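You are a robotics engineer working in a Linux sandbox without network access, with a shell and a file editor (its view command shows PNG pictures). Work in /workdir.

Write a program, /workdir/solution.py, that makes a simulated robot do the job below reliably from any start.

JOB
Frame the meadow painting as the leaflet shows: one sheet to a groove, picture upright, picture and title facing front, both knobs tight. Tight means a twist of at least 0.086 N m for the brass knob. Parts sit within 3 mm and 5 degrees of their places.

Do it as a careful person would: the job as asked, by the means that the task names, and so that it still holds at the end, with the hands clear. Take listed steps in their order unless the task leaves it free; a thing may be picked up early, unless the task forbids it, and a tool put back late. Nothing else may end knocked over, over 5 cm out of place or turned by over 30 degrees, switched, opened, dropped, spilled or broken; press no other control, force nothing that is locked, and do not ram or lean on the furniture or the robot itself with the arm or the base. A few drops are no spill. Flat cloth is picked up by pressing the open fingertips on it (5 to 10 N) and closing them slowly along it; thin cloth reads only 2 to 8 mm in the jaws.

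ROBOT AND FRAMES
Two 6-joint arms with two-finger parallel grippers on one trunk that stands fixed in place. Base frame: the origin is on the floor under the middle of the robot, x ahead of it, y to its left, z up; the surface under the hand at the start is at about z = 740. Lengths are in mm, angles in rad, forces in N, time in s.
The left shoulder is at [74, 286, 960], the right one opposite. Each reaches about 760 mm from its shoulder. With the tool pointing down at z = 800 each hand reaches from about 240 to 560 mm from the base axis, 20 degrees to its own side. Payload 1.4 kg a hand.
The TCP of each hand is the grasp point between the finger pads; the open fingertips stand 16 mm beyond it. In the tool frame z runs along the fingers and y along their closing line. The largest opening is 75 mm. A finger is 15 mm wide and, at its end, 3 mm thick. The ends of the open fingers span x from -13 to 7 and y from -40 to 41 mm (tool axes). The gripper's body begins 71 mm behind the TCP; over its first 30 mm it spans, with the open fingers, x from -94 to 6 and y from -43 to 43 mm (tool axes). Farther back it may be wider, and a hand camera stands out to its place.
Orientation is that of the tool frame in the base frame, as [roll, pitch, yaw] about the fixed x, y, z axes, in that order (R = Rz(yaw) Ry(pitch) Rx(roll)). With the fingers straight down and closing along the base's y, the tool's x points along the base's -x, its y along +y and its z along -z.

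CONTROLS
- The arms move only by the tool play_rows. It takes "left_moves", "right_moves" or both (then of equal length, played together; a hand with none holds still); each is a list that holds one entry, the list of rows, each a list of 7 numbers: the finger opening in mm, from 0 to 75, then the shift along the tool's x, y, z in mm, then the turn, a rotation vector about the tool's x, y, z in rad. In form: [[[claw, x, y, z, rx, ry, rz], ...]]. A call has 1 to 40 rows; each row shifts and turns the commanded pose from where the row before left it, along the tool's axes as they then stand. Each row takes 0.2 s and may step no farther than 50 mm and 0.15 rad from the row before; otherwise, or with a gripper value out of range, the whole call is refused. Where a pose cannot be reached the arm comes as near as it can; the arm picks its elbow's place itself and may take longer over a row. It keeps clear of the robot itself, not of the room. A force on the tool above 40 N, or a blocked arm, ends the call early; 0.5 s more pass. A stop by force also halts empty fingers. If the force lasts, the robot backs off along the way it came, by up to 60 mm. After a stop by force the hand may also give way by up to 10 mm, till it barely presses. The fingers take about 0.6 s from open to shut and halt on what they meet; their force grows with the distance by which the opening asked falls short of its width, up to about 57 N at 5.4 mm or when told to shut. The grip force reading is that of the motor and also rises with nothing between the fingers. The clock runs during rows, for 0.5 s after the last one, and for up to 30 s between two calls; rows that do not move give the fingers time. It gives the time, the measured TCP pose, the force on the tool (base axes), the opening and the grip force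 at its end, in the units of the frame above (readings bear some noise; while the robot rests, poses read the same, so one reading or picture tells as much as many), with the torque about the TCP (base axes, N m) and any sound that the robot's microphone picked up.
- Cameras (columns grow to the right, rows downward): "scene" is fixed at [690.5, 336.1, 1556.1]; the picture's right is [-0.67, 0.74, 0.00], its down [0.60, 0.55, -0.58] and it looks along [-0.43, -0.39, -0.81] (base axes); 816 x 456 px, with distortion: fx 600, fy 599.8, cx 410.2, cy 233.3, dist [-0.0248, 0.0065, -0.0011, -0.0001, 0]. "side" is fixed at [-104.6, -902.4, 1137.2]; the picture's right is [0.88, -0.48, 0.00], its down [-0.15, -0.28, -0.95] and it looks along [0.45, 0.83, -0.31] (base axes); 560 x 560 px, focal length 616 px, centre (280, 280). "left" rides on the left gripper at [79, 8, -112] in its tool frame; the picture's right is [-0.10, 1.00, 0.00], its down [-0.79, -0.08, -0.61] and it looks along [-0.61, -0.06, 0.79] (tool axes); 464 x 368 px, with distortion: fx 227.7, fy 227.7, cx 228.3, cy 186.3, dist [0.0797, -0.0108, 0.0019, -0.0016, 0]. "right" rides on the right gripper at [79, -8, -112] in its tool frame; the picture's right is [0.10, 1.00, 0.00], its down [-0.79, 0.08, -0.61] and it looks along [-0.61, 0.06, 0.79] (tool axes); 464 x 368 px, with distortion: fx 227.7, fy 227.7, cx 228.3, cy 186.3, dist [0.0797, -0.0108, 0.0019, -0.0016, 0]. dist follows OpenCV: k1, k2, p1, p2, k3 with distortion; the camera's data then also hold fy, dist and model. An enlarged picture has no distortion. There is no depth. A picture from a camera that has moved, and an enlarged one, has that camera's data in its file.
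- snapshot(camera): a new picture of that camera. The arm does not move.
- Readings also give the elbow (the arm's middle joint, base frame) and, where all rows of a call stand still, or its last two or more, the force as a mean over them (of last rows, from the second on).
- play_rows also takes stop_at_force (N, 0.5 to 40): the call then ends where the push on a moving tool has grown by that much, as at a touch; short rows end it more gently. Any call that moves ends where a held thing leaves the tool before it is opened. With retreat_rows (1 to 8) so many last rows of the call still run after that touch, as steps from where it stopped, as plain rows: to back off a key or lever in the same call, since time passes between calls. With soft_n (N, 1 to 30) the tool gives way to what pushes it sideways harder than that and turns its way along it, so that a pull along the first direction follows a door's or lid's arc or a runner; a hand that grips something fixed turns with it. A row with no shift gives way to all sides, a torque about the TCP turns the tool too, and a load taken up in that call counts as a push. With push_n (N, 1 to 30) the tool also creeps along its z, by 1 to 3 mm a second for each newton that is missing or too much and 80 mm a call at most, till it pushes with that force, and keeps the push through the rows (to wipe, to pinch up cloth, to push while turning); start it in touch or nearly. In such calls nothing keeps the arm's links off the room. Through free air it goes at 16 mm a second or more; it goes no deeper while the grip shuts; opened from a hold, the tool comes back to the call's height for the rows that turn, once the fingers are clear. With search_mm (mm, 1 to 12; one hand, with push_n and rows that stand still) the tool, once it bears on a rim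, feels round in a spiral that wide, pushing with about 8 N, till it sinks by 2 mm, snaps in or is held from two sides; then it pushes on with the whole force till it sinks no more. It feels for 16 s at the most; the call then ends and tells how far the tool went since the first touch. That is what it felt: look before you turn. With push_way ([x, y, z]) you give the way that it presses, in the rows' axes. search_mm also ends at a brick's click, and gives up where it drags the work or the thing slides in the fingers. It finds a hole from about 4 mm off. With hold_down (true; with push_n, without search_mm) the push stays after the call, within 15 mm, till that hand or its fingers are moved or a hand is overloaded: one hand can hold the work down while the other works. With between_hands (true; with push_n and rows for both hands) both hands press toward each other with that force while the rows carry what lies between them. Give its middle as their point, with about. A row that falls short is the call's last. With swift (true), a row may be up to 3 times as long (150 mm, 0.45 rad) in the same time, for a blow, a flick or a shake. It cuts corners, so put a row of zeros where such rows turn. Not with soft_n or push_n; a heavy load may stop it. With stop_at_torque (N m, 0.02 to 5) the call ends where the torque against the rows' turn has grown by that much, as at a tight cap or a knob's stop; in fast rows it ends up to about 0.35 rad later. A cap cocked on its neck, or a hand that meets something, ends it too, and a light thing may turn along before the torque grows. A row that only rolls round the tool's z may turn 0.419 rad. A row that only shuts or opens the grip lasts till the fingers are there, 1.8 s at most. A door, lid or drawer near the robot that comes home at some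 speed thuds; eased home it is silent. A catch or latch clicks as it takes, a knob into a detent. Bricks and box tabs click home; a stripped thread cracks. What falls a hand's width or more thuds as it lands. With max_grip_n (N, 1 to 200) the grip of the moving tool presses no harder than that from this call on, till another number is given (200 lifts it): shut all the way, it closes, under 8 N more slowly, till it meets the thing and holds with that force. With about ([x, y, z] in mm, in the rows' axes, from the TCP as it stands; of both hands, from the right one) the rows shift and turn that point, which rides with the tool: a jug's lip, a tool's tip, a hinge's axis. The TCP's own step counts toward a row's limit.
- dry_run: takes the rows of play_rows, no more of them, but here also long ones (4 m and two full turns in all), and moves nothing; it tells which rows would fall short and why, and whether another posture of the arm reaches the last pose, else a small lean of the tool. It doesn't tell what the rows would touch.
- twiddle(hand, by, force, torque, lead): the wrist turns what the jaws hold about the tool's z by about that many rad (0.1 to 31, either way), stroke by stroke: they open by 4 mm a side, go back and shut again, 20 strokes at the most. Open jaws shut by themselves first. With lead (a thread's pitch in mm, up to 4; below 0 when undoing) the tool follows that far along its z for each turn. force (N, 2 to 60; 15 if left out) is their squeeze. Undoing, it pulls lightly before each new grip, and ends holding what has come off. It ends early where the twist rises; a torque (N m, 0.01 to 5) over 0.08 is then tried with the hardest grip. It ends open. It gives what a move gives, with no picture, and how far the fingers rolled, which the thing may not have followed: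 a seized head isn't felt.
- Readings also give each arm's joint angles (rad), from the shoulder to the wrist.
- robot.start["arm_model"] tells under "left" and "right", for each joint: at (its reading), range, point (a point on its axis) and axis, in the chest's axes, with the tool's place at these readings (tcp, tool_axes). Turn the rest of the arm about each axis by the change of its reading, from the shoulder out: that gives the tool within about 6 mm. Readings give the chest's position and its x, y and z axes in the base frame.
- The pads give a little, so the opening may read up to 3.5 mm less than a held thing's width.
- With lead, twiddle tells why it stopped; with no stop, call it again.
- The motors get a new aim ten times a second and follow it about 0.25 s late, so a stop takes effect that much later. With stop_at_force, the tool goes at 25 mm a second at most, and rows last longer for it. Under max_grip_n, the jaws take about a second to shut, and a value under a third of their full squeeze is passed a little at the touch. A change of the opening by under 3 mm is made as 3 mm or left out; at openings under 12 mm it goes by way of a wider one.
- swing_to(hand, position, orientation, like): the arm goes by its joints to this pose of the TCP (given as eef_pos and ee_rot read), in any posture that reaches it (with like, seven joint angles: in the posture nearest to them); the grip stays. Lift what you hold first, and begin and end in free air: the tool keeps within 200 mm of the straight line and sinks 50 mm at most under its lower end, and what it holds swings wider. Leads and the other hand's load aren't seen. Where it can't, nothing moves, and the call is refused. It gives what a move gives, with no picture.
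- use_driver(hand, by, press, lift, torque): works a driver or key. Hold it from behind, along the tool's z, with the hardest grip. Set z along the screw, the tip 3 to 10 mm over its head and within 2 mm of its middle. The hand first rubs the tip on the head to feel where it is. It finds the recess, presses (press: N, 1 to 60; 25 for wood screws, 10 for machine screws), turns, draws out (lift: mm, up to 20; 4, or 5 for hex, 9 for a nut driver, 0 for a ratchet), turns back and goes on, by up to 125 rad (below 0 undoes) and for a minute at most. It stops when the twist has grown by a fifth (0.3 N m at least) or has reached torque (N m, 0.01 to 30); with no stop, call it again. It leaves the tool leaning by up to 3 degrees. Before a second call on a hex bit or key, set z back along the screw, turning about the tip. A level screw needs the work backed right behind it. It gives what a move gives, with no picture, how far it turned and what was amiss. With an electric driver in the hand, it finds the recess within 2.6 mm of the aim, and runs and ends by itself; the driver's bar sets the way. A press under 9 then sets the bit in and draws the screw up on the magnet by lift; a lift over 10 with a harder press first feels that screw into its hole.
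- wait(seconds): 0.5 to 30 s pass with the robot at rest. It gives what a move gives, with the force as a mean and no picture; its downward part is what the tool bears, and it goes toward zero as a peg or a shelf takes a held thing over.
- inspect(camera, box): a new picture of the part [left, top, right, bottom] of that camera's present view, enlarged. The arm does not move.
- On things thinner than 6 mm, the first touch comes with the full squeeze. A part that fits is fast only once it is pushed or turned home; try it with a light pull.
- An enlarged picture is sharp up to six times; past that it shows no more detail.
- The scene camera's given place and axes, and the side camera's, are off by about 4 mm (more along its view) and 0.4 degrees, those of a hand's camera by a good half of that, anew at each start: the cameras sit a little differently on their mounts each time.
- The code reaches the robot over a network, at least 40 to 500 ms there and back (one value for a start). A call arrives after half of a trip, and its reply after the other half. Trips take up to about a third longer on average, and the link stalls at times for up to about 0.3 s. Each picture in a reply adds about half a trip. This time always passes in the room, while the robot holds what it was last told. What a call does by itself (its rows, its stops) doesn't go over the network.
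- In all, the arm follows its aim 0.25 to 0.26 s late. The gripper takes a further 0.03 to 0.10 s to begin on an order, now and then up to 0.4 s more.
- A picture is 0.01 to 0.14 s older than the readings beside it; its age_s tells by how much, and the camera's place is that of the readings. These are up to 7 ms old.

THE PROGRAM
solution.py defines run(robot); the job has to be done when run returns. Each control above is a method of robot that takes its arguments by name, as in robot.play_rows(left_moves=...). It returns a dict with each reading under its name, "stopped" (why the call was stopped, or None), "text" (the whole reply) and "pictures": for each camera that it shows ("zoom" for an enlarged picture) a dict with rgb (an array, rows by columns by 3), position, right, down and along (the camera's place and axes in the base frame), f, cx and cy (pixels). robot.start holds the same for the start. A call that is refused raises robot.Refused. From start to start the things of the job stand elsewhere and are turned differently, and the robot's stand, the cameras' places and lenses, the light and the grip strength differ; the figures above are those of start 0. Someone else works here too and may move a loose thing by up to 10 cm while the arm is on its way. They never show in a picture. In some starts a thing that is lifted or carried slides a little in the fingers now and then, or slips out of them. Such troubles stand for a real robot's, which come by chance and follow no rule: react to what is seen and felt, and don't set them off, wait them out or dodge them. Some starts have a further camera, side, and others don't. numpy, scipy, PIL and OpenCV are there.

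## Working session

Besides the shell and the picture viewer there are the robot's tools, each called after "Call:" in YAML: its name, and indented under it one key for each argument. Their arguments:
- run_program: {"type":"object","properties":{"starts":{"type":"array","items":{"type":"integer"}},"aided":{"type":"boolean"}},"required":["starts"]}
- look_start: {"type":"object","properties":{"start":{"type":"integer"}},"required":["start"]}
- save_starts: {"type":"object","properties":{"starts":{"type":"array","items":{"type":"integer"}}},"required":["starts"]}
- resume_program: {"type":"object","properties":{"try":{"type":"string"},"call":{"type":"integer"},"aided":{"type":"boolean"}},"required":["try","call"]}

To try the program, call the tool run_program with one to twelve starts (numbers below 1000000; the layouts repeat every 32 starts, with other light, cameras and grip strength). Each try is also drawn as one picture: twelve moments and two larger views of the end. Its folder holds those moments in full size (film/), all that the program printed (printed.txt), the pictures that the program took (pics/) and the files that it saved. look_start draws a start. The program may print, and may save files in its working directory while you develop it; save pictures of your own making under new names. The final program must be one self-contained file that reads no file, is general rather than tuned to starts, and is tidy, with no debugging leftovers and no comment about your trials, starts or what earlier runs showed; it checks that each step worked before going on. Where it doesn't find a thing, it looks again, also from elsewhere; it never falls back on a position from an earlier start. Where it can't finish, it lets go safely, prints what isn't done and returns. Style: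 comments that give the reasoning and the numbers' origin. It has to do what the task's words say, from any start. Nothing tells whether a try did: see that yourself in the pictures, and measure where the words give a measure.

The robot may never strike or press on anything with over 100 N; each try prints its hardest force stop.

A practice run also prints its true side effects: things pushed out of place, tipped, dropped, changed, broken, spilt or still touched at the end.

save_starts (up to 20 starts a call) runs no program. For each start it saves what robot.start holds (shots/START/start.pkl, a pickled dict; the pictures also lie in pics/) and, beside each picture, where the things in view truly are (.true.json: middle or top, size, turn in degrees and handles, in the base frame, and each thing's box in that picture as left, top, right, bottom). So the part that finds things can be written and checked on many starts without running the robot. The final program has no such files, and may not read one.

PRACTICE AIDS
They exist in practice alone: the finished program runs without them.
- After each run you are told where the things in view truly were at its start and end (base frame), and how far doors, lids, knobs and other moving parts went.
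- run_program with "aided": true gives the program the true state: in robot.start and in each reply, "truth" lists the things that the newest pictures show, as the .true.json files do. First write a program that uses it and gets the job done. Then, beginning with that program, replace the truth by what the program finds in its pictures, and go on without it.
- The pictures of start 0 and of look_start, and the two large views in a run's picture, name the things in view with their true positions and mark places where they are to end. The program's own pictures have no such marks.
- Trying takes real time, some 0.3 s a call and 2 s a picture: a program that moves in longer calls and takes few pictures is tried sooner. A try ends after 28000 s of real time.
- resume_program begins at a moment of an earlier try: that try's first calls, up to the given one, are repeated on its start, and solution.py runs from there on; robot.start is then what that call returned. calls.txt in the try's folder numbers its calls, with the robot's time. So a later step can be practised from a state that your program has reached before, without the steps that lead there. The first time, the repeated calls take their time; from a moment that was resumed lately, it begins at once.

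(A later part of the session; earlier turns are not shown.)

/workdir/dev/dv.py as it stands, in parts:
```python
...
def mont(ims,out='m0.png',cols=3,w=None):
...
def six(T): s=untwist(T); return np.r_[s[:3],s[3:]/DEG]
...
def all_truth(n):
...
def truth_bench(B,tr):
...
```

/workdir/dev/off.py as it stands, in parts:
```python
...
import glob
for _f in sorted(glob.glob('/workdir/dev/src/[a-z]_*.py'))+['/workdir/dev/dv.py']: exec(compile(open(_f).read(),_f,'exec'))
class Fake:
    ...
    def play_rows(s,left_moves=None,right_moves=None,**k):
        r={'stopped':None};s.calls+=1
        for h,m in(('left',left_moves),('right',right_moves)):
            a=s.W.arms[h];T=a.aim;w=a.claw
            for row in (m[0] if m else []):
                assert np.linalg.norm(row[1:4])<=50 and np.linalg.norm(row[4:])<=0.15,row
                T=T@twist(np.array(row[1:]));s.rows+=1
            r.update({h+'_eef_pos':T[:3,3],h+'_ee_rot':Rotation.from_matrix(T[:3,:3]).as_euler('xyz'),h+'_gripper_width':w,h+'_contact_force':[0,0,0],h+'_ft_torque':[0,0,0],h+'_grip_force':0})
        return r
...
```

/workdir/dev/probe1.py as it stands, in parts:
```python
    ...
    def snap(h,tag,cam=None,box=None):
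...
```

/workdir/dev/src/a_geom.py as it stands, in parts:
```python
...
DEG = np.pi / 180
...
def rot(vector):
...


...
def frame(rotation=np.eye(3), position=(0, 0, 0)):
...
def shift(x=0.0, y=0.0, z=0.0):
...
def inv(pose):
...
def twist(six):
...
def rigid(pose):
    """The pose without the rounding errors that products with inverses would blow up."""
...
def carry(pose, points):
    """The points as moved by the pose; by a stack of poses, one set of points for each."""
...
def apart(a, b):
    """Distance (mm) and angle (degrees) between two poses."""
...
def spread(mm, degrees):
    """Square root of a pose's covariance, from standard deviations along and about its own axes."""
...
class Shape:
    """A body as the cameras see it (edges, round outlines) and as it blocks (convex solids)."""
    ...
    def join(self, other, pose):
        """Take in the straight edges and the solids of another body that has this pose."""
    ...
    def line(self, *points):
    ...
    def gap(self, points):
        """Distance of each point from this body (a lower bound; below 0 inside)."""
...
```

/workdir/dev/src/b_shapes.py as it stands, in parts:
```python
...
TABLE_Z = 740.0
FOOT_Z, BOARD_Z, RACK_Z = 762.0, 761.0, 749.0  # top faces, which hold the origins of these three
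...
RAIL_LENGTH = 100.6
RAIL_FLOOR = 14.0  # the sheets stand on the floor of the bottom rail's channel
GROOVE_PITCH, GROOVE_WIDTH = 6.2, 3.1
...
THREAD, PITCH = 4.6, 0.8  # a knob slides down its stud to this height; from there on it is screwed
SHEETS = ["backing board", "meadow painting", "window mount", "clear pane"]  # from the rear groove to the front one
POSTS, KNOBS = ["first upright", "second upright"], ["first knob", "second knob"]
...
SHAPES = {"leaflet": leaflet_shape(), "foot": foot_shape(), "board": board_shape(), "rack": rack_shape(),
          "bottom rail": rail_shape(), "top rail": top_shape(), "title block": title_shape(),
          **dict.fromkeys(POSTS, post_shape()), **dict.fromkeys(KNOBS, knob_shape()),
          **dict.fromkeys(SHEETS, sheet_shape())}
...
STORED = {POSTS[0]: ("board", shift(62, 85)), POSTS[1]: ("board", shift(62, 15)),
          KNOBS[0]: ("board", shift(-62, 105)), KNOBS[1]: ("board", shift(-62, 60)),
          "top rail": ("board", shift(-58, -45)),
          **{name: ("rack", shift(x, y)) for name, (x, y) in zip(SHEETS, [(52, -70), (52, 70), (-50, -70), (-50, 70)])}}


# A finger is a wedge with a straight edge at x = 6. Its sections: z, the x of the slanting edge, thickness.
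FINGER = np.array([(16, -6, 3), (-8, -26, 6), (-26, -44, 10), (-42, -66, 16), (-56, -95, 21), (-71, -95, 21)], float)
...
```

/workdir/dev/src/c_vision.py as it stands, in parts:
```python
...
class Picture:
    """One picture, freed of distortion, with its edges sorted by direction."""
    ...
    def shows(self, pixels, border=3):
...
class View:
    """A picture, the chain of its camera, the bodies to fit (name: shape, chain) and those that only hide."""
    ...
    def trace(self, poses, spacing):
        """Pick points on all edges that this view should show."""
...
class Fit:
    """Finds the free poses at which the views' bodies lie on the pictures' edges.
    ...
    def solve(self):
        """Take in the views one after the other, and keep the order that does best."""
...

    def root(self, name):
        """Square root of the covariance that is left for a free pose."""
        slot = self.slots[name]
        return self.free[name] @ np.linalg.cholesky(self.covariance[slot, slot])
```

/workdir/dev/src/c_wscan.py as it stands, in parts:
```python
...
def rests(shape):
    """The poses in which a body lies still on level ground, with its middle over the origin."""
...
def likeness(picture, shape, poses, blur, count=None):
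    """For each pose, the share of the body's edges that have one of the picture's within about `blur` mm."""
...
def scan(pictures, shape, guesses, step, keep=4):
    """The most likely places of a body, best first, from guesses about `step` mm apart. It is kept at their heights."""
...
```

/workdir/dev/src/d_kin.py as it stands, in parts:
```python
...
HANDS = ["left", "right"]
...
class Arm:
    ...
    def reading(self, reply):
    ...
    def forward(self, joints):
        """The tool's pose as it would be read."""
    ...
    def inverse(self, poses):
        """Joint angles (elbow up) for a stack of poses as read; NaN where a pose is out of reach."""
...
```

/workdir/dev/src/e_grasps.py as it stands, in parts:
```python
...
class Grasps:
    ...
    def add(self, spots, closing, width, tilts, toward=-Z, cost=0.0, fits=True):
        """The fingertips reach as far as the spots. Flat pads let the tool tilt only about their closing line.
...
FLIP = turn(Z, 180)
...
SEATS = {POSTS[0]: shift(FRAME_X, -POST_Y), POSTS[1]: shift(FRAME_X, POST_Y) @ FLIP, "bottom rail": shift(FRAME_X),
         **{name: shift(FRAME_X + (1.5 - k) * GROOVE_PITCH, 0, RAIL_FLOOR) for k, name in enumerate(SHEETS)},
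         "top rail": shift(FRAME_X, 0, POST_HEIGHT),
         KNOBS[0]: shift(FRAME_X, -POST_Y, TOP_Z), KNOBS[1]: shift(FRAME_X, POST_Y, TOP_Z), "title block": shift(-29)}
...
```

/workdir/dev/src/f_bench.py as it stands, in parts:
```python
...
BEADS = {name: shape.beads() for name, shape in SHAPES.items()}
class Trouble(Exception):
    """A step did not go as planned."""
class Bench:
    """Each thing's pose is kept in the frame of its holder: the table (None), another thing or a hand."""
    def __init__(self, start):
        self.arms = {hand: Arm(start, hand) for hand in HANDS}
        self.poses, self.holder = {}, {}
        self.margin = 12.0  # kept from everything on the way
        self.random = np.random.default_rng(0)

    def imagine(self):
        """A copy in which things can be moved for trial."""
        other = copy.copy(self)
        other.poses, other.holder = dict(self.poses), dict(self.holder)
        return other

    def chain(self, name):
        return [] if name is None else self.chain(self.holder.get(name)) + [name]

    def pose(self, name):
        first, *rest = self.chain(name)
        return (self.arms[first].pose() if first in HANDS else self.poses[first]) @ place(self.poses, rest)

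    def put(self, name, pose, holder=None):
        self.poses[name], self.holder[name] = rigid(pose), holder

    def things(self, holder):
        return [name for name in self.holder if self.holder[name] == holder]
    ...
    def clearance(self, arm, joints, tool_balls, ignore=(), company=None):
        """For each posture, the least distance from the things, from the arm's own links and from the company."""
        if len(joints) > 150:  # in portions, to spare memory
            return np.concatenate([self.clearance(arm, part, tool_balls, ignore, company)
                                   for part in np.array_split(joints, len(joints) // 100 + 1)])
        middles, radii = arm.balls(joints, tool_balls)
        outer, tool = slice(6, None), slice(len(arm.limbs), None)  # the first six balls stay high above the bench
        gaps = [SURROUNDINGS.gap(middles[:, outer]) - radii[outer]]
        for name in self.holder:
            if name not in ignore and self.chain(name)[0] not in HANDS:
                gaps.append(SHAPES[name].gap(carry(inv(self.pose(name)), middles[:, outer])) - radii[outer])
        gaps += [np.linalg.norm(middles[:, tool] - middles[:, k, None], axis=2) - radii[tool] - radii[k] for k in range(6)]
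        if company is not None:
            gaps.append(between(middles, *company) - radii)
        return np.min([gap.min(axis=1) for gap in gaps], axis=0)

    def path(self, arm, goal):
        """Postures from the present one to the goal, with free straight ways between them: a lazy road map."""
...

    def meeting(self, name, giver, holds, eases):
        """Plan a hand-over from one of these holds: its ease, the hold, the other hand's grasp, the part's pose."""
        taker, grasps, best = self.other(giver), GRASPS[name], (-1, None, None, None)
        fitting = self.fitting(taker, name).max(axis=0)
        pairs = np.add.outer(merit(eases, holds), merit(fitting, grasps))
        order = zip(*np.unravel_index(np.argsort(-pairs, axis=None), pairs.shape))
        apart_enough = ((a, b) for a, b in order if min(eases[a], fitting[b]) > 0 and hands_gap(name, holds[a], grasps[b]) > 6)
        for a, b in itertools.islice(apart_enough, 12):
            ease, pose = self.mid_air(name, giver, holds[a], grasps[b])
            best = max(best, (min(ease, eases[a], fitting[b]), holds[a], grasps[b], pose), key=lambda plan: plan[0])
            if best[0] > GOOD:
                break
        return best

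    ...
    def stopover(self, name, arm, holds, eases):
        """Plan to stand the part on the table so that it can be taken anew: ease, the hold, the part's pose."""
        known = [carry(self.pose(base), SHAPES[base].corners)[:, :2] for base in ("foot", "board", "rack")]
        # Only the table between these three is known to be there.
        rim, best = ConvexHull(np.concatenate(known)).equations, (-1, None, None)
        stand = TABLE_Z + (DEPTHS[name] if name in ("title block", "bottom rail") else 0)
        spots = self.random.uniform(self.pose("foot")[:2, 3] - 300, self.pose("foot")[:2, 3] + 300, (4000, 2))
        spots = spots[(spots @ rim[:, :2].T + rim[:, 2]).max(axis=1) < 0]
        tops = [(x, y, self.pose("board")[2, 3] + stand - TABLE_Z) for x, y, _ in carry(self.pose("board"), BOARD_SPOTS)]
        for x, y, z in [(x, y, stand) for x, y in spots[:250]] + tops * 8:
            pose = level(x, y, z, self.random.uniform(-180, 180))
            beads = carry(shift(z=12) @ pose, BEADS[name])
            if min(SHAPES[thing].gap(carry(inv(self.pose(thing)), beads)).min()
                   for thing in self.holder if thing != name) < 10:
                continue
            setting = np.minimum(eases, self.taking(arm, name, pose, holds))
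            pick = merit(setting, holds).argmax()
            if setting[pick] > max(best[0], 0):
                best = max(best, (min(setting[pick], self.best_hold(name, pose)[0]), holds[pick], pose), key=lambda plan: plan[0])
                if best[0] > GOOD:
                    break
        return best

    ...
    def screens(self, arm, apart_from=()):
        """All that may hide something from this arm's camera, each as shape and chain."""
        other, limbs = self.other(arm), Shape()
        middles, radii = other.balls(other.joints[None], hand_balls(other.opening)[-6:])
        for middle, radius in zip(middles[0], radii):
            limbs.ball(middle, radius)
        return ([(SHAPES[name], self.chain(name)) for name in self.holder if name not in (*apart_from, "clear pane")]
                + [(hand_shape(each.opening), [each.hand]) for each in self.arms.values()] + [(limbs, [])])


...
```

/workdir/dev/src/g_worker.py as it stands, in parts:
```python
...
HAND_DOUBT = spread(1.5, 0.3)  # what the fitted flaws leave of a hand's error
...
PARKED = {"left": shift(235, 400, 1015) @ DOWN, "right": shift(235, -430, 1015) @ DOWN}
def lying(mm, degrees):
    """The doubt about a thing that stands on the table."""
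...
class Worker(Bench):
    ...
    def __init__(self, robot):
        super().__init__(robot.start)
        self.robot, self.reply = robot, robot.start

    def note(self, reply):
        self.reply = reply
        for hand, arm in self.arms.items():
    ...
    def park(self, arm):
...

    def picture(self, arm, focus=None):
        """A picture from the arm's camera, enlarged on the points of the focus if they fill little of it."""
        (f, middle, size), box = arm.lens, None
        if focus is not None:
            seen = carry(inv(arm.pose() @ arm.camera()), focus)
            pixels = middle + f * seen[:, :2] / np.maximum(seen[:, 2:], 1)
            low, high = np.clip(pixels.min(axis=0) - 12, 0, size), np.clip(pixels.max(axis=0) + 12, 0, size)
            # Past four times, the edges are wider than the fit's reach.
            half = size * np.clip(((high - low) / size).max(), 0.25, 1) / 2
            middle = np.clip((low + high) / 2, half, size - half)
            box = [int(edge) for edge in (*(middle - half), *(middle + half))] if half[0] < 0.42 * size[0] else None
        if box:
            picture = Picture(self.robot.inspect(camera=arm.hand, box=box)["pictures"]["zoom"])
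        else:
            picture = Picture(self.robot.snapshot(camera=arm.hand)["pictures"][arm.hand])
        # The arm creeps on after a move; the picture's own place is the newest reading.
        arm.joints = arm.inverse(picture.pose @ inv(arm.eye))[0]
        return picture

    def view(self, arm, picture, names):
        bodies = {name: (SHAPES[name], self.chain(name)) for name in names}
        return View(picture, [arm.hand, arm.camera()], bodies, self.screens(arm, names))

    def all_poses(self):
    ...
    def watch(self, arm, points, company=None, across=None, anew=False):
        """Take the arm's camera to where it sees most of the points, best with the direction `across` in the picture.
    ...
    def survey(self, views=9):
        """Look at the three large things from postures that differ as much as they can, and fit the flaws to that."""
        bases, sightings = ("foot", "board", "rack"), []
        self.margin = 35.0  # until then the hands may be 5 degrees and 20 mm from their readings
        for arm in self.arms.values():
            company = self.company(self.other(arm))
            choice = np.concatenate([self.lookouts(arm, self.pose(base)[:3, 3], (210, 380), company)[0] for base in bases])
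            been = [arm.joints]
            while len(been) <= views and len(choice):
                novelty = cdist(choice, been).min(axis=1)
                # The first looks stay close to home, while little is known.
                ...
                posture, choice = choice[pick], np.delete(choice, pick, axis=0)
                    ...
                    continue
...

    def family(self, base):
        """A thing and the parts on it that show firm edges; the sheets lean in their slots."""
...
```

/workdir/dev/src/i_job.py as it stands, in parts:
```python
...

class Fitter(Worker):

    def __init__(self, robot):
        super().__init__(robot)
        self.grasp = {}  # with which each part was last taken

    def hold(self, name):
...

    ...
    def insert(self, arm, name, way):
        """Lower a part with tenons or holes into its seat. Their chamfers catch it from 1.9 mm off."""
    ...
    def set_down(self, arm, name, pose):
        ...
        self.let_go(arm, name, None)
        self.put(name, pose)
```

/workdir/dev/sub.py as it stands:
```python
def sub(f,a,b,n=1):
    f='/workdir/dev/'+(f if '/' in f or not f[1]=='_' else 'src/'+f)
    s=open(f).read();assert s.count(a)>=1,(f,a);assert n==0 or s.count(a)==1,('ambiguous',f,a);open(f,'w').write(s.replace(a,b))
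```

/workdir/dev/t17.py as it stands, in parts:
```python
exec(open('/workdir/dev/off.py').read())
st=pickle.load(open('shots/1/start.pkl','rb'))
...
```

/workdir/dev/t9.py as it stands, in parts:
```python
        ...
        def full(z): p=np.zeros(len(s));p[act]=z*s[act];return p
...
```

```bash
cd /workdir; cat > dev/src/h_find.py <<'E'


# ---------------------------------------------------------------------------
# Finding the things
# ---------------------------------------------------------------------------

LARGE = {"board": BOARD_Z, "foot": FOOT_Z, "rack": RACK_Z, "leaflet": TABLE_Z}
TILE = 125.0  # half the width of a patch that is searched at a time; more than anyone moves a thing
TILES = [np.array([x, y, TABLE_Z]) for y in range(-575, 576, 230) for x in (290, 520)]  # all that the hands reach


def square(middle, reach):
    return middle + reach * np.array([(x, y, 0) for x in (-1, 0, 1) for y in (-1, 0, 1)])


class Seeker(Worker):

    def explore(self):
        """Find all things, and the flaws of the arms."""
        for arm in self.arms.values():
            self.park(arm)  # up and back, from a start above all things
        for name, (base, pose) in STORED.items():
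            self.put(name, pose, base)
        pictures = [self.snap(camera) for camera in self.fixed]
        for name in LARGE:
            guesses = np.concatenate([self.guesses(name, middle + 100 * X, TILE + 50) for middle in TILES])
            self.put(name, scan(pictures, self.assembly(name), guesses, 14)[0])
        self.survey()
        for name in (*LARGE, "bottom rail", "title block"):
            self.locate(name)

    def assembly(self, name):
        """A thing with all that stands on it, as one body."""
        if not self.things(name):
            return SHAPES[name]
        whole = Shape().join(SHAPES[name], np.eye(4))
        for part in self.things(name):
            whole = whole if part == "clear pane" else whole.join(SHAPES[part], self.poses[part])
        return whole

    def berths(self, name):
        """The places that are made for a part, each as holder and pose."""
        found = [("foot", SEATS[name])] + [STORED.get(name) or SLOTS[name]]
        found += [(holder, pose @ FLIP) for holder, pose in found if name not in SHEETS + KNOBS]
        return [(holder, pose) for holder, pose in found if holder in self.holder]

    def guesses(self, name, middle, reach):
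        """Poses in which a thing may lie within reach of that place, 14 mm apart for a large one and else 5 mm."""
        if name in LARGE:
            # These stand upright and face the robot, more or less.
            step, lying_poses, turns = 14, shift(z=LARGE[name] - TABLE_Z)[None], np.arange(-42, 43, 6)
        else:
            step, lying_poses, turns = 5, rests(SHAPES[name]), np.arange(0, 360, 10)
        offsets = np.arange(-reach, reach + 1, step)
        spots = np.array([(middle[0] + x, middle[1] + y, TABLE_Z) for x in offsets for y in offsets])
        for base in [base for base in ("board", "foot", "rack") if base in self.holder and name not in LARGE]:
            spots[SHAPES[base].gap(carry(inv(self.pose(base)), spots + 5 * Z)) < 0, 2] = LARGE[base]
        poses = np.tile((frame(rot(turns[:, None] * DEG * Z))[:, None] @ lying_poses).astype(np.float32), (len(spots), 1, 1, 1, 1))
        poses[..., :3, 3] += spots[:, None, None]
        berths = [] if name in LARGE else [self.pose(holder) @ pose for holder, pose in self.berths(name)]
        near = [pose for pose in berths if np.abs(pose[:2, 3] - middle[:2]).max() < reach + 20]
        return np.r_[poses.reshape(-1, 4, 4), np.reshape(near, (-1, 4, 4)).astype(np.float32)]

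    def overview(self):
        """A picture from each fixed camera, whose pose is set right by the large things."""
        for arm in self.arms.values():
            self.park(arm)
        names = [name for base in LARGE if base in self.holder for name in self.family(base)]
        pictures = {camera: self.snap(camera) for camera in self.fixed}
        for camera, picture in pictures.items():
            view = View(picture, [camera], {name: (SHAPES[name], self.chain(name)) for name in names})
            picture.pose = Fit({**self.poses, camera: picture.pose}, {camera: spread(8, 0.5)}, [view]).solve()[camera]
        return pictures

    def free_watch(self, points, anew=False):
        """Take the nearer free hand to watch these points; that arm, or None."""
        for arm in sorted(self.arms.values(), key=lambda arm: np.linalg.norm(arm.points[0] - points.mean(axis=0))):
            if not self.things(arm.hand) and (self.watch(arm, points, anew=anew)
                                              or self.park(self.other(arm)) and self.watch(arm, points, anew=anew)):
                return arm
        return None

    def suspects(self, name, middle, overview):
        """Likeness and pose of the best matches in one patch, as the fixed cameras show it or else a hand's camera."""
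        shape = self.assembly(name)
        focus = square(middle, TILE + np.ptp(shape.corners, axis=0).max() / 2)
        pictures = []
        for camera, whole in (overview or {}).items():
            if whole.shows(whole.pixels(carry(inv(whole.pose), square(middle, TILE)))).any():
                pictures.append(self.snap(camera, (whole.f, whole.middle, whole.size), carry(inv(whole.pose), focus)))
                pictures[-1].pose = whole.pose
        arm = None if overview else self.free_watch(square(middle, TILE))
        if arm:
            pictures.append(self.picture(arm))
        found = scan(pictures, shape, self.guesses(name, middle, TILE), 14 if name in LARGE else 5, 6) if pictures else []
        return [(np.mean([likeness(picture, shape, pose[None], 1) for picture in pictures]), pose)
                for pose in found if self.room_for(name, pose)]

    def room_for(self, name, pose):
        """Whether most of a thing at that pose would be outside of all others."""
        beads = carry(pose, BEADS[name])
        gaps = [SHAPES[thing].gap(carry(inv(self.pose(thing)), beads)) for thing in self.known() if name not in self.chain(thing)]
        return np.mean(np.min(gaps, axis=0) < -1) < 0.4

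    def confirm(self, name, pose):
        """Look closely at a suspect from two sides. If it is there, it is put on the bench in the pose that fits best."""
        shape, rivals = self.assembly(name), None
        focus = carry(pose, shape.corners)
        middle = focus.mean(axis=0)
        for anew in (False, True):
            arm = self.free_watch(focus[::len(focus) // 24 + 1], anew)
            if arm is None:
                return False
            picture = self.picture(arm, np.r_[focus + 20, focus - 20])
            if rivals is None:
                guesses = np.r_[self.guesses(name, pose[:3, 3] if name in LARGE else middle, 20), [pose]]
                rivals = [(0, guess) for guess in scan([picture], shape, guesses, 14 if name in LARGE else 4, 5)]
                # Which way round a part lies shows only in its small edges, so both ways are tried in full.
                rivals += [(0, shift(*middle) @ FLIP @ shift(*-middle) @ rivals[0][1])] * (name == "title block")
            fits = []
            for score, guess in rivals:
                self.put(name, guess)
                doubts = {name: lying(4, 2) if name in LARGE else spread(3, 5), arm.hand: HAND_DOUBT}
                fit = Fit(self.all_poses(), doubts, [self.view(arm, picture, self.family(name))]).solve()
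                fits += [(score + fit.score(), fit)] * bool(fit.sees(name) and self.room_for(name, fit[name]))
            self.lose(name, middle)
            if not fits:
                return False
            rivals = [(score, fit[name]) for score, fit in sorted(fits, key=lambda pair: -pair[0])]
        self.put(name, rivals[0][1])
        for holder, berth in [] if name in LARGE else self.berths(name):
            far, angle = apart(self.pose(holder) @ berth, rivals[0][1])
            if far < 6 and (angle < 6 or name in KNOBS):
                self.put(name, inv(self.pose(holder)) @ rivals[0][1], holder)
        return True

    def locate(self, name):
        """Make sure of a thing's pose. If it is not where it was, seek it nearby and then everywhere."""
        pose = self.pose(name) if name in self.holder else None
        if pose is not None:
            self.lose(name, pose[:3, 3])
            if self.confirm(name, pose):
                return
        last = self.lost.get(name)
        for by_hand, middles in itertools.product((False, True), ([] if last is None else [last], TILES)):
            overview = self.overview() if middles and not by_hand else None
            found = [suspect for middle in middles for suspect in self.suspects(name, middle, overview)]
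            if any(self.confirm(name, pose) for _, pose in sorted(found, key=lambda suspect: -suspect[0])[:3]):
                return
        raise Trouble(f"the {name} is nowhere to be seen")
E
python - <<'E'
import sys;sys.path.insert(0,'/workdir/dev')
from sub import sub
sub('b_shapes.py','''zip(SHEETS, [(52, -70), (52, 70), (-50, -70), (-50, 70)])}}
''','''zip(SHEETS, [(52, -70), (52, 70), (-50, -70), (-50, 70)])}}
# The board has slots for these two as well, but they mostly lie about.
SLOTS = {"bottom rail": ("board", shift(45, -65)), "title block": ("board", shift(0, 85))}
''')
sub('c_vision.py','''    def root(self, name):''','''    def sees(self, name):
        """Whether a body is there; at a wrong place, less than half of its edges find some edge by chance."""
        return self.count[name] >= 15 and self.support[name] > 0.55

    def root(self, name):''')
sub('f_bench.py','''        self.poses, self.holder = {}, {}
        self.margin = 12.0  # kept from everything on the way
        self.random = np.random.default_rng(0)

    def imagine(self):
        """A copy in which things can be moved for trial."""
        other = copy.copy(self)
        other.poses, other.holder = dict(self.poses), dict(self.holder)
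        return other
''','''        self.poses, self.holder = {}, {}
        self.lost = dict.fromkeys(SHAPES)  # the things that have no pose, and where they were last
        self.random = np.random.default_rng(0)

    @property
    def margin(self):
        """The distance to keep from everything on the way: enough to pass over a part that lies somewhere unknown."""
        return 35.0 if self.lost else 12.0

    def known(self):
        """The things whose pose is known and that are not in a hand."""
        return [name for name in self.holder if self.chain(name)[0] in self.holder]

    def lose(self, name, where):
        self.lost[name] = np.array([*where[:2], TABLE_Z])
        self.holder.pop(name, None)
''')
sub('f_bench.py','''rigid(pose), holder
''','''rigid(pose), holder
        self.lost.pop(name, None)
''')
sub('f_bench.py','''        for name in self.holder:
            if name not in ignore and self.chain(name)[0] not in HANDS:''','''        for name in self.known():
            if name not in ignore:''')
sub('f_bench.py','''for name in self.holder if name not in (*apart_from, "clear pane")]''','''for name in self.known() + self.things(arm.hand) + self.things(other.hand)
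                 if name not in (*apart_from, "clear pane")]''')
sub('f_bench.py','''for thing in self.holder if thing != name) < 10''','''for thing in self.known() if thing != name) < 10''')
sub('f_bench.py','''def meeting(self, name, giver, holds, eases):''','''def meeting(self, name, giver, holds, eases, gap=9.0):''')
sub('f_bench.py','''grasps[b]) > 6)''','''grasps[b]) > gap)''')
sub('g_worker.py','''        self.robot, self.reply = robot, robot.start
''','''        self.robot, self.reply = robot, robot.start
        self.fixed = [camera for camera in ("scene", "side") if camera in robot.start["pictures"]]
        self.grasp = {}  # with which each part was last taken
''')
sub('g_worker.py','''        self.margin = 35.0  # until then the hands may be 5 degrees and 20 mm from their readings
''','')
sub('g_worker.py','''        self.margin = 12.0
''','')
s=open('/workdir/dev/src/g_worker.py').read()
a=s.index('    def picture(self');b=s.index('    def view(self')
s=s[:a]+'''    def snap(self, camera, lens=None, focus=None):
        """A new picture, enlarged on the points of the focus (in the camera's frame) if they fill little of it."""
        if focus is not None:
            f, middle, size = lens
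            pixels = middle + f * focus[:, :2] / np.maximum(focus[:, 2:], 1)
            low, high = np.clip(pixels.min(axis=0) - 12, 0, size), np.clip(pixels.max(axis=0) + 12, 0, size)
            # Past four times, the edges are wider than the fit's reach.
            half = size * np.clip(((high - low) / size).max(), 0.25, 1) / 2
            middle = np.clip((low + high) / 2, half, size - half)
            if half[0] < 0.42 * size[0]:
                box = [int(edge) for edge in (*(middle - half), *(middle + half))]
                return Picture(self.robot.inspect(camera=camera, box=box)["pictures"]["zoom"])
        return Picture(self.robot.snapshot(camera=camera)["pictures"][camera])

    def picture(self, arm, focus=None):
        """A picture from the arm's camera, with that camera's true pose."""
        picture = self.snap(arm.hand, arm.lens, None if focus is None else carry(inv(arm.pose() @ arm.camera()), focus))
        # The arm creeps on after a move; the picture's own place is the newest reading.
        arm.joints = arm.inverse(picture.pose @ inv(arm.eye))[0]
        picture.pose = arm.pose() @ arm.camera()
        return picture

'''+s[b:]
open('/workdir/dev/src/g_worker.py','w').write(s)
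sub('i_job.py','''class Fitter(Worker):

    def __init__(self, robot):
        super().__init__(robot)
        self.grasp = {}  # with which each part was last taken
''','''class Fitter(Seeker):
''')
E
cat > dev/t21.py <<'E'
exec(open('dev/off.py').read())
for n in range(20):
    R=Fake(n);W=Fitter(R);R.W=W;o=[]
    for a in W.arms.values():
        r=W.path(a,a.inverse(PARKED[a.hand])[0]);w=np.concatenate([np.linspace(x,y,20) for x,y in zip(r,r[1:])]);P=a.forward(w)[:,:3,3]
        o.append((len(r),round(P[0,2]),round(P[:,2].min()),round(P[:,0].max()-P[0,0])));W.park(a)
    print(n,o,end=' ')
E
python dev/t21.py
```

```text
Traceback (most recent call last):
  File "/workdir/dev/t21.py", line 6, in <module>
    o.append((len(r),round(P[0,2]),round(P[:,2].min()),round(P[:,0].max()-P[0,0])));W.park(a)
                                                                                    ~~~~~~^^^
  File "/workdir/dev/src/g_worker.py", line 102, in park
    return np.abs(home - arm.joints).max() < 0.05 or self.go(arm, home)
                                                     ~~~~~~~^^^^^^^^^^^
  File "/workdir/dev/src/g_worker.py", line 97, in go
    self.follow(arm, np.repeat(route[1:], 2, axis=0))
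    ~~~~~~~~~~~^^^^^^^^^^^^^^^^^^^^^^^^^^^^^^^^^^^^^^
  File "/workdir/dev/src/g_worker.py", line 54, in follow
    self.play(arm, arm.forward(np.array(way[1:])), **limits)
    ~~~~~~~~~^^^^^^^^^^^^^^^^^^^^^^^^^^^^^^^^^^^^^^^^^^^^^^^
  File "/workdir/dev/src/g_worker.py", line 43, in play
    raise Trouble(f"the {arm.hand} hand was stopped: {self.reply['stopped'] or 'it fell short'}")
Trouble: the left hand was stopped: it fell short
```

```bash
cd /workdir; python - <<'E'
import sys;sys.path.insert(0,'/workdir/dev')
from sub import sub
sub('f_bench.py','''        self.lost = dict.fromkeys(SHAPES)  # the things that have no pose, and where they were last
''','''        self.lost = set(SHAPES) - set(STORED)  # the things that are not yet, or no longer, known to be at their poses
''')
sub('f_bench.py','''        """The things whose pose is known and that are not in a hand."""
        return [name for name in self.holder if self.chain(name)[0] in self.holder]

    def lose(self, name, where):
        self.lost[name] = np.array([*where[:2], TABLE_Z])
        self.holder.pop(name, None)
''','''        """The things that have a pose and are not in a hand."""
        return [name for name in self.holder if self.chain(name)[0] in self.holder]
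''')
sub('f_bench.py','''        self.lost.pop(name, None)
''','')
sub('f_bench.py','''for name in self.known() + self.things(arm.hand) + self.things(other.hand)
                 if name not in (*apart_from, "clear pane")]''','''for name in self.holder if name not in (*apart_from, "clear pane")]''')
sub('h_find.py','''        middle = focus.mean(axis=0)
        for anew in (False, True):
''','''        middle = focus.mean(axis=0)
        self.put(name, pose)
        for anew in (False, True):
''')
sub('h_find.py','''            self.lose(name, middle)
            if not fits:
                return False
            rivals = [(score, fit[name]) for score, fit in sorted(fits, key=lambda pair: -pair[0])]
        self.put(name, rivals[0][1])
''','''            if not fits:
                return False
            rivals = [(score, fit[name]) for score, fit in sorted(fits, key=lambda pair: -pair[0])]
            self.put(name, rivals[0][1])
        self.lost.remove(name)
''')
sub('h_find.py','''        pose = self.pose(name) if name in self.holder else None
        if pose is not None:
            self.lose(name, pose[:3, 3])
            if self.confirm(name, pose):
                return
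        last = self.lost.get(name)
        for by_hand, middles in itertools.product((False, True), ([] if last is None else [last], TILES)):
''','''        self.lost.add(name)
        nearby = [np.array([*self.pose(name)[:2, 3], TABLE_Z])] if name in self.holder else []
        if nearby and self.confirm(name, self.pose(name)):
            return
        for by_hand, middles in itertools.product((False, True), (nearby, TILES)):
''')
sub('h_find.py','''        self.put(name, pose)
        for anew''','''        self.put(name, pose.astype(float))
        for anew''')
s=open('/workdir/dev/off.py').read()
s=s.replace("T=T@twist(np.array(row[1:]));s.rows+=1","s.rows+=1");open('/workdir/dev/off.py','w').write(s)
E
python dev/t21.py
```

```text
0 [(3, 986, 986, 69), (4, 1019, 1015, 54)] 1 [(3, 964, 964, 0), (2, 1012, 1012, 0)] 2 [(4, 964, 964, 9), (2, 963, 963, 0)] 3 [(4, 964, 964, 9), (2, 962, 962, 0)] 4 [(4, 1016, 1014, 26), (2, 962, 962, 0)] 5 [(4, 1023, 1003, 46), (2, 997, 997, 0)] 6 [(3, 964, 964, 67), (4, 1010, 1010, 25)] 7 [(4, 1011, 1002, 46), (2, 963, 963, 0)] 8 [(3, 964, 964, 0), (3, 964, 964, 29)] 9 [(4, 1012, 1002, 47), (2, 961, 961, 0)] 10 [(4, 997, 989, 29), (3, 964, 964, 17)] 11 [(3, 965, 965, 10), (2, 1015, 1015, 0)] 12 [(3, 965, 965, 76), (4, 1029, 1000, 52)] 13 [(4, 965, 965, 9), (3, 964, 963, 11)] 14 [(5, 1028, 989, 41), (3, 964, 964, 45)] 15 [(3, 964, 964, 67), (4, 1022, 994, 48)] 16 [(3, 964, 964, 12), (2, 963, 963, 1)] 17 [(4, 964, 964, 0), (2, 1004, 1004, 0)] 18 [(3, 964, 964, 0), (2, 1015, 1015, 0)] 19 [(4, 1021, 1001, 71), (2, 964, 964, 0)] 
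```

```bash
cd /workdir; python - <<'E'
import re,glob,collections,numpy as np
S=collections.defaultdict(list)
for f in glob.glob('runs/01[2-9]_start*/trace.txt')+glob.glob('runs/02*_start*/trace.txt'):
    for l in open(f):
        if l.startswith('  L'):
            for n,c,s in re.findall(r'(\w+):(\d+)/([\d.]+)',l):
                if int(c)>0: S[n].append((float(s),int(c)))
for n,v in S.items():
    v=sorted(v);print(n,len(v),'lowest',v[:7],'median',v[len(v)//2])
E
grep -h "width" runs/012_start*/trace.txt | cut -c1-60 | sort | head -30
```

```text
board 18 lowest [(0.71, 39), (0.76, 19), (0.77, 20), (0.78, 72), (0.79, 55), (0.81, 57), (0.83, 107)] median (0.87, 53)
u1 204 lowest [(0.25, 1), (0.25, 2), (0.33, 1), (0.33, 1), (0.33, 1), (0.33, 1), (0.33, 1)] median (0.95, 88)
u2 201 lowest [(0.25, 1), (0.25, 1), (0.25, 1), (0.25, 1), (0.25, 1), (0.25, 1), (0.33, 22)] median (0.89, 245)
k1 107 lowest [(0.1, 1), (0.62, 76), (0.65, 69), (0.66, 51), (0.67, 41), (0.67, 41), (0.67, 41)] median (0.76, 45)
k2 8 lowest [(0.75, 24), (0.84, 27), (0.85, 29), (0.88, 28), (0.91, 29), (0.91, 29), (0.94, 30)] median (0.91, 29)
top 108 lowest [(0.76, 254), (0.77, 76), (0.77, 253), (0.77, 261), (0.79, 19), (0.79, 253), (0.82, 258)] median (0.97, 104)
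foot 135 lowest [(0.27, 59), (0.54, 41), (0.67, 20), (0.68, 52), (0.68, 55), (0.68, 67), (0.69, 120)] median (0.94, 175)
bottom 74 lowest [(0.19, 5), (0.23, 25), (0.24, 16), (0.27, 7), (0.31, 13), (0.37, 11), (0.39, 12)] median (0.86, 313)
rack 10 lowest [(0.53, 73), (0.58, 91), (0.61, 60), (0.66, 135), (0.69, 163), (0.73, 151), (0.73, 155)] median (0.73, 151)
backing 27 lowest [(0.54, 72), (0.62, 51), (0.65, 53), (0.69, 54), (0.69, 56), (0.73, 232), (0.73, 243)] median (0.81, 284)
meadow 13 lowest [(0.58, 48), (0.63, 50), (0.64, 115), (0.68, 187), (0.69, 185), (0.71, 54), (0.72, 201)] median (0.72, 201)
window 9 lowest [(0.59, 67), (0.67, 210), (0.69, 58), (0.71, 245), (0.72, 62), (0.72, 264), (0.78, 65)] median (0.72, 62)
title 31 lowest [(0.63, 188), (0.65, 183), (0.67, 195), (0.68, 135), (0.7, 217), (0.71, 221), (0.72, 212)] median (0.79, 159)
clear 4 lowest [(0.52, 66), (0.85, 200), (0.9, 240), (0.99, 90)] median (0.9, 240)
  width 1.10 of 2.00 53.50 [-1.   0.   0.9  0.  -0.4  0. ]
  width 1.10 of 2.00 53.70 [ 1.   0.  -0.9  0.   0.1  0. ]
  width 1.10 of 2.00 53.90 [ 0.6  0.   0.6  0.  -0.2  0. ]
  width 1.10 of 2.00 54.10 [-0.5  0.  -0.3  0.   0.1  0. ]
  width 1.10 of 2.00 54.20 [-0.   0.   0.6  0.  -0.2  0. ]
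  width 1.10 of 2.00 54.90 [ 1.4  0.  -0.6  0.   0.2  0. ]
  width 1.10 of 2.00 55.20 [ 0.1  0.   0.6  0.  -0.3  0. ]
  width 1.10 of 2.00 56.70 [-1.2  0.  -0.1  0.  -0.2  0. ]
  width 1.10 of 2.00 56.90 [ 0.1  0.  -1.1  0.  -0.   0. ]
  width 1.10 of 2.00 57.00 [-0.3  0.  -0.4  0.  -0.2  0. ]
  width 1.10 of 2.00 57.30 [ 0.6  0.   0.2  0.  -0.   0. ]
  width 1.20 of 2.00 58.80 [-0.8  0.  -0.6  0.  -0.2  0. ]
  width 1.20 of 2.00 58.90 [0.4 0.  0.1 0.  0.1 0. ]
  width 1.40 of 2.00 54.10 [-1.   0.  -0.4  0.  -0.   0. ]
  width 19.30 of 20.00 55.00 [ 0.6  0.  -1.7  0.   0.1  0. ]
  width 19.30 of 20.00 55.40 [ 0.4  0.   0.7  0.  -0.2  0. ]
  width 19.40 of 20.00 53.70 [-1.7  0.  -1.4  0.   0.1  0. ]
  width 19.40 of 20.00 54.30 [-0.4  0.  -2.   0.   0.3  0. ]
  width 19.40 of 20.00 54.40 [0.5 0.  0.1 0.  0.2 0. ]
  width 31.00 of 32.00 59.20 [ 0.5  0.  -0.2  0.  -0.2  0. ]
  width 31.10 of 32.00 54.70 [ 1.   0.  -0.3  0.  -0.1  0. ]
  width 31.20 of 32.00 56.60 [-0.6  0.   0.6  0.   0.1  0. ]
  width 31.30 of 32.00 54.00 [ 0.1  0.  -0.3  0.  -0.2  0. ]
  width 31.30 of 32.00 54.20 [-0.3  0.  -0.2  0.   0.4  0. ]
  width 31.30 of 32.00 59.10 [-0.2  0.  -1.4  0.   0.3  0. ]
  width 31.40 of 32.00 55.10 [ 0.8  0.  -0.5  0.   0.1  0. ]
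  width 31.50 of 32.00 56.80 [-0.   0.  -0.4  0.  -0.   0. ]
  width 31.50 of 32.00 57.00 [ 0.   0.  -1.1  0.  -0.1  0. ]
  width 31.60 of 32.00 58.80 [ 0.1  0.  -1.   0.  -0.1  0. ]
  width 67.00 of 68.00 53.50 [0.5 0.  0.2 0.  0.1 0. ]
```

```bash
cd /workdir; cat > dev/t22.py <<'E'
exec(open('dev/off.py').read())
ims=[]
for n in range(20):
    R=Fake(n);T=all_truth(n);B=truth_bench(Bench(R.start),T)
    im=np.full((250,420,3),255,np.uint8)
    def px(p): return np.c_[(520-p[:,1])*.38,(760-p[:,0])*.38].astype(np.int32)
    for name in('foot','board','rack','leaflet','bottom rail','title block',*POSTS):
        if name in B.holder: cv2.polylines(im,[cv2.convexHull(px(carry(B.pose(name),SHAPES[name].corners)))],True,(255,0,0) if name[0]=='t' else (0,0,0))
    for x in(415,480): cv2.line(im,*map(tuple,px(np.array([[x,-80],[x,80]])).tolist()),(0,160,0))
    cv2.line(im,*map(tuple,px(np.array([[166,-435],[166,435]])).tolist()),(0,0,255))
    cv2.putText(im,f"{n} {six(B.pose('foot'))[[0,1,5]].round()}",(3,14),0,.45,(0,0,255));ims.append(im)
mont(ims,cols=4)
E
python dev/t22.py
```

```text
(no output)
```

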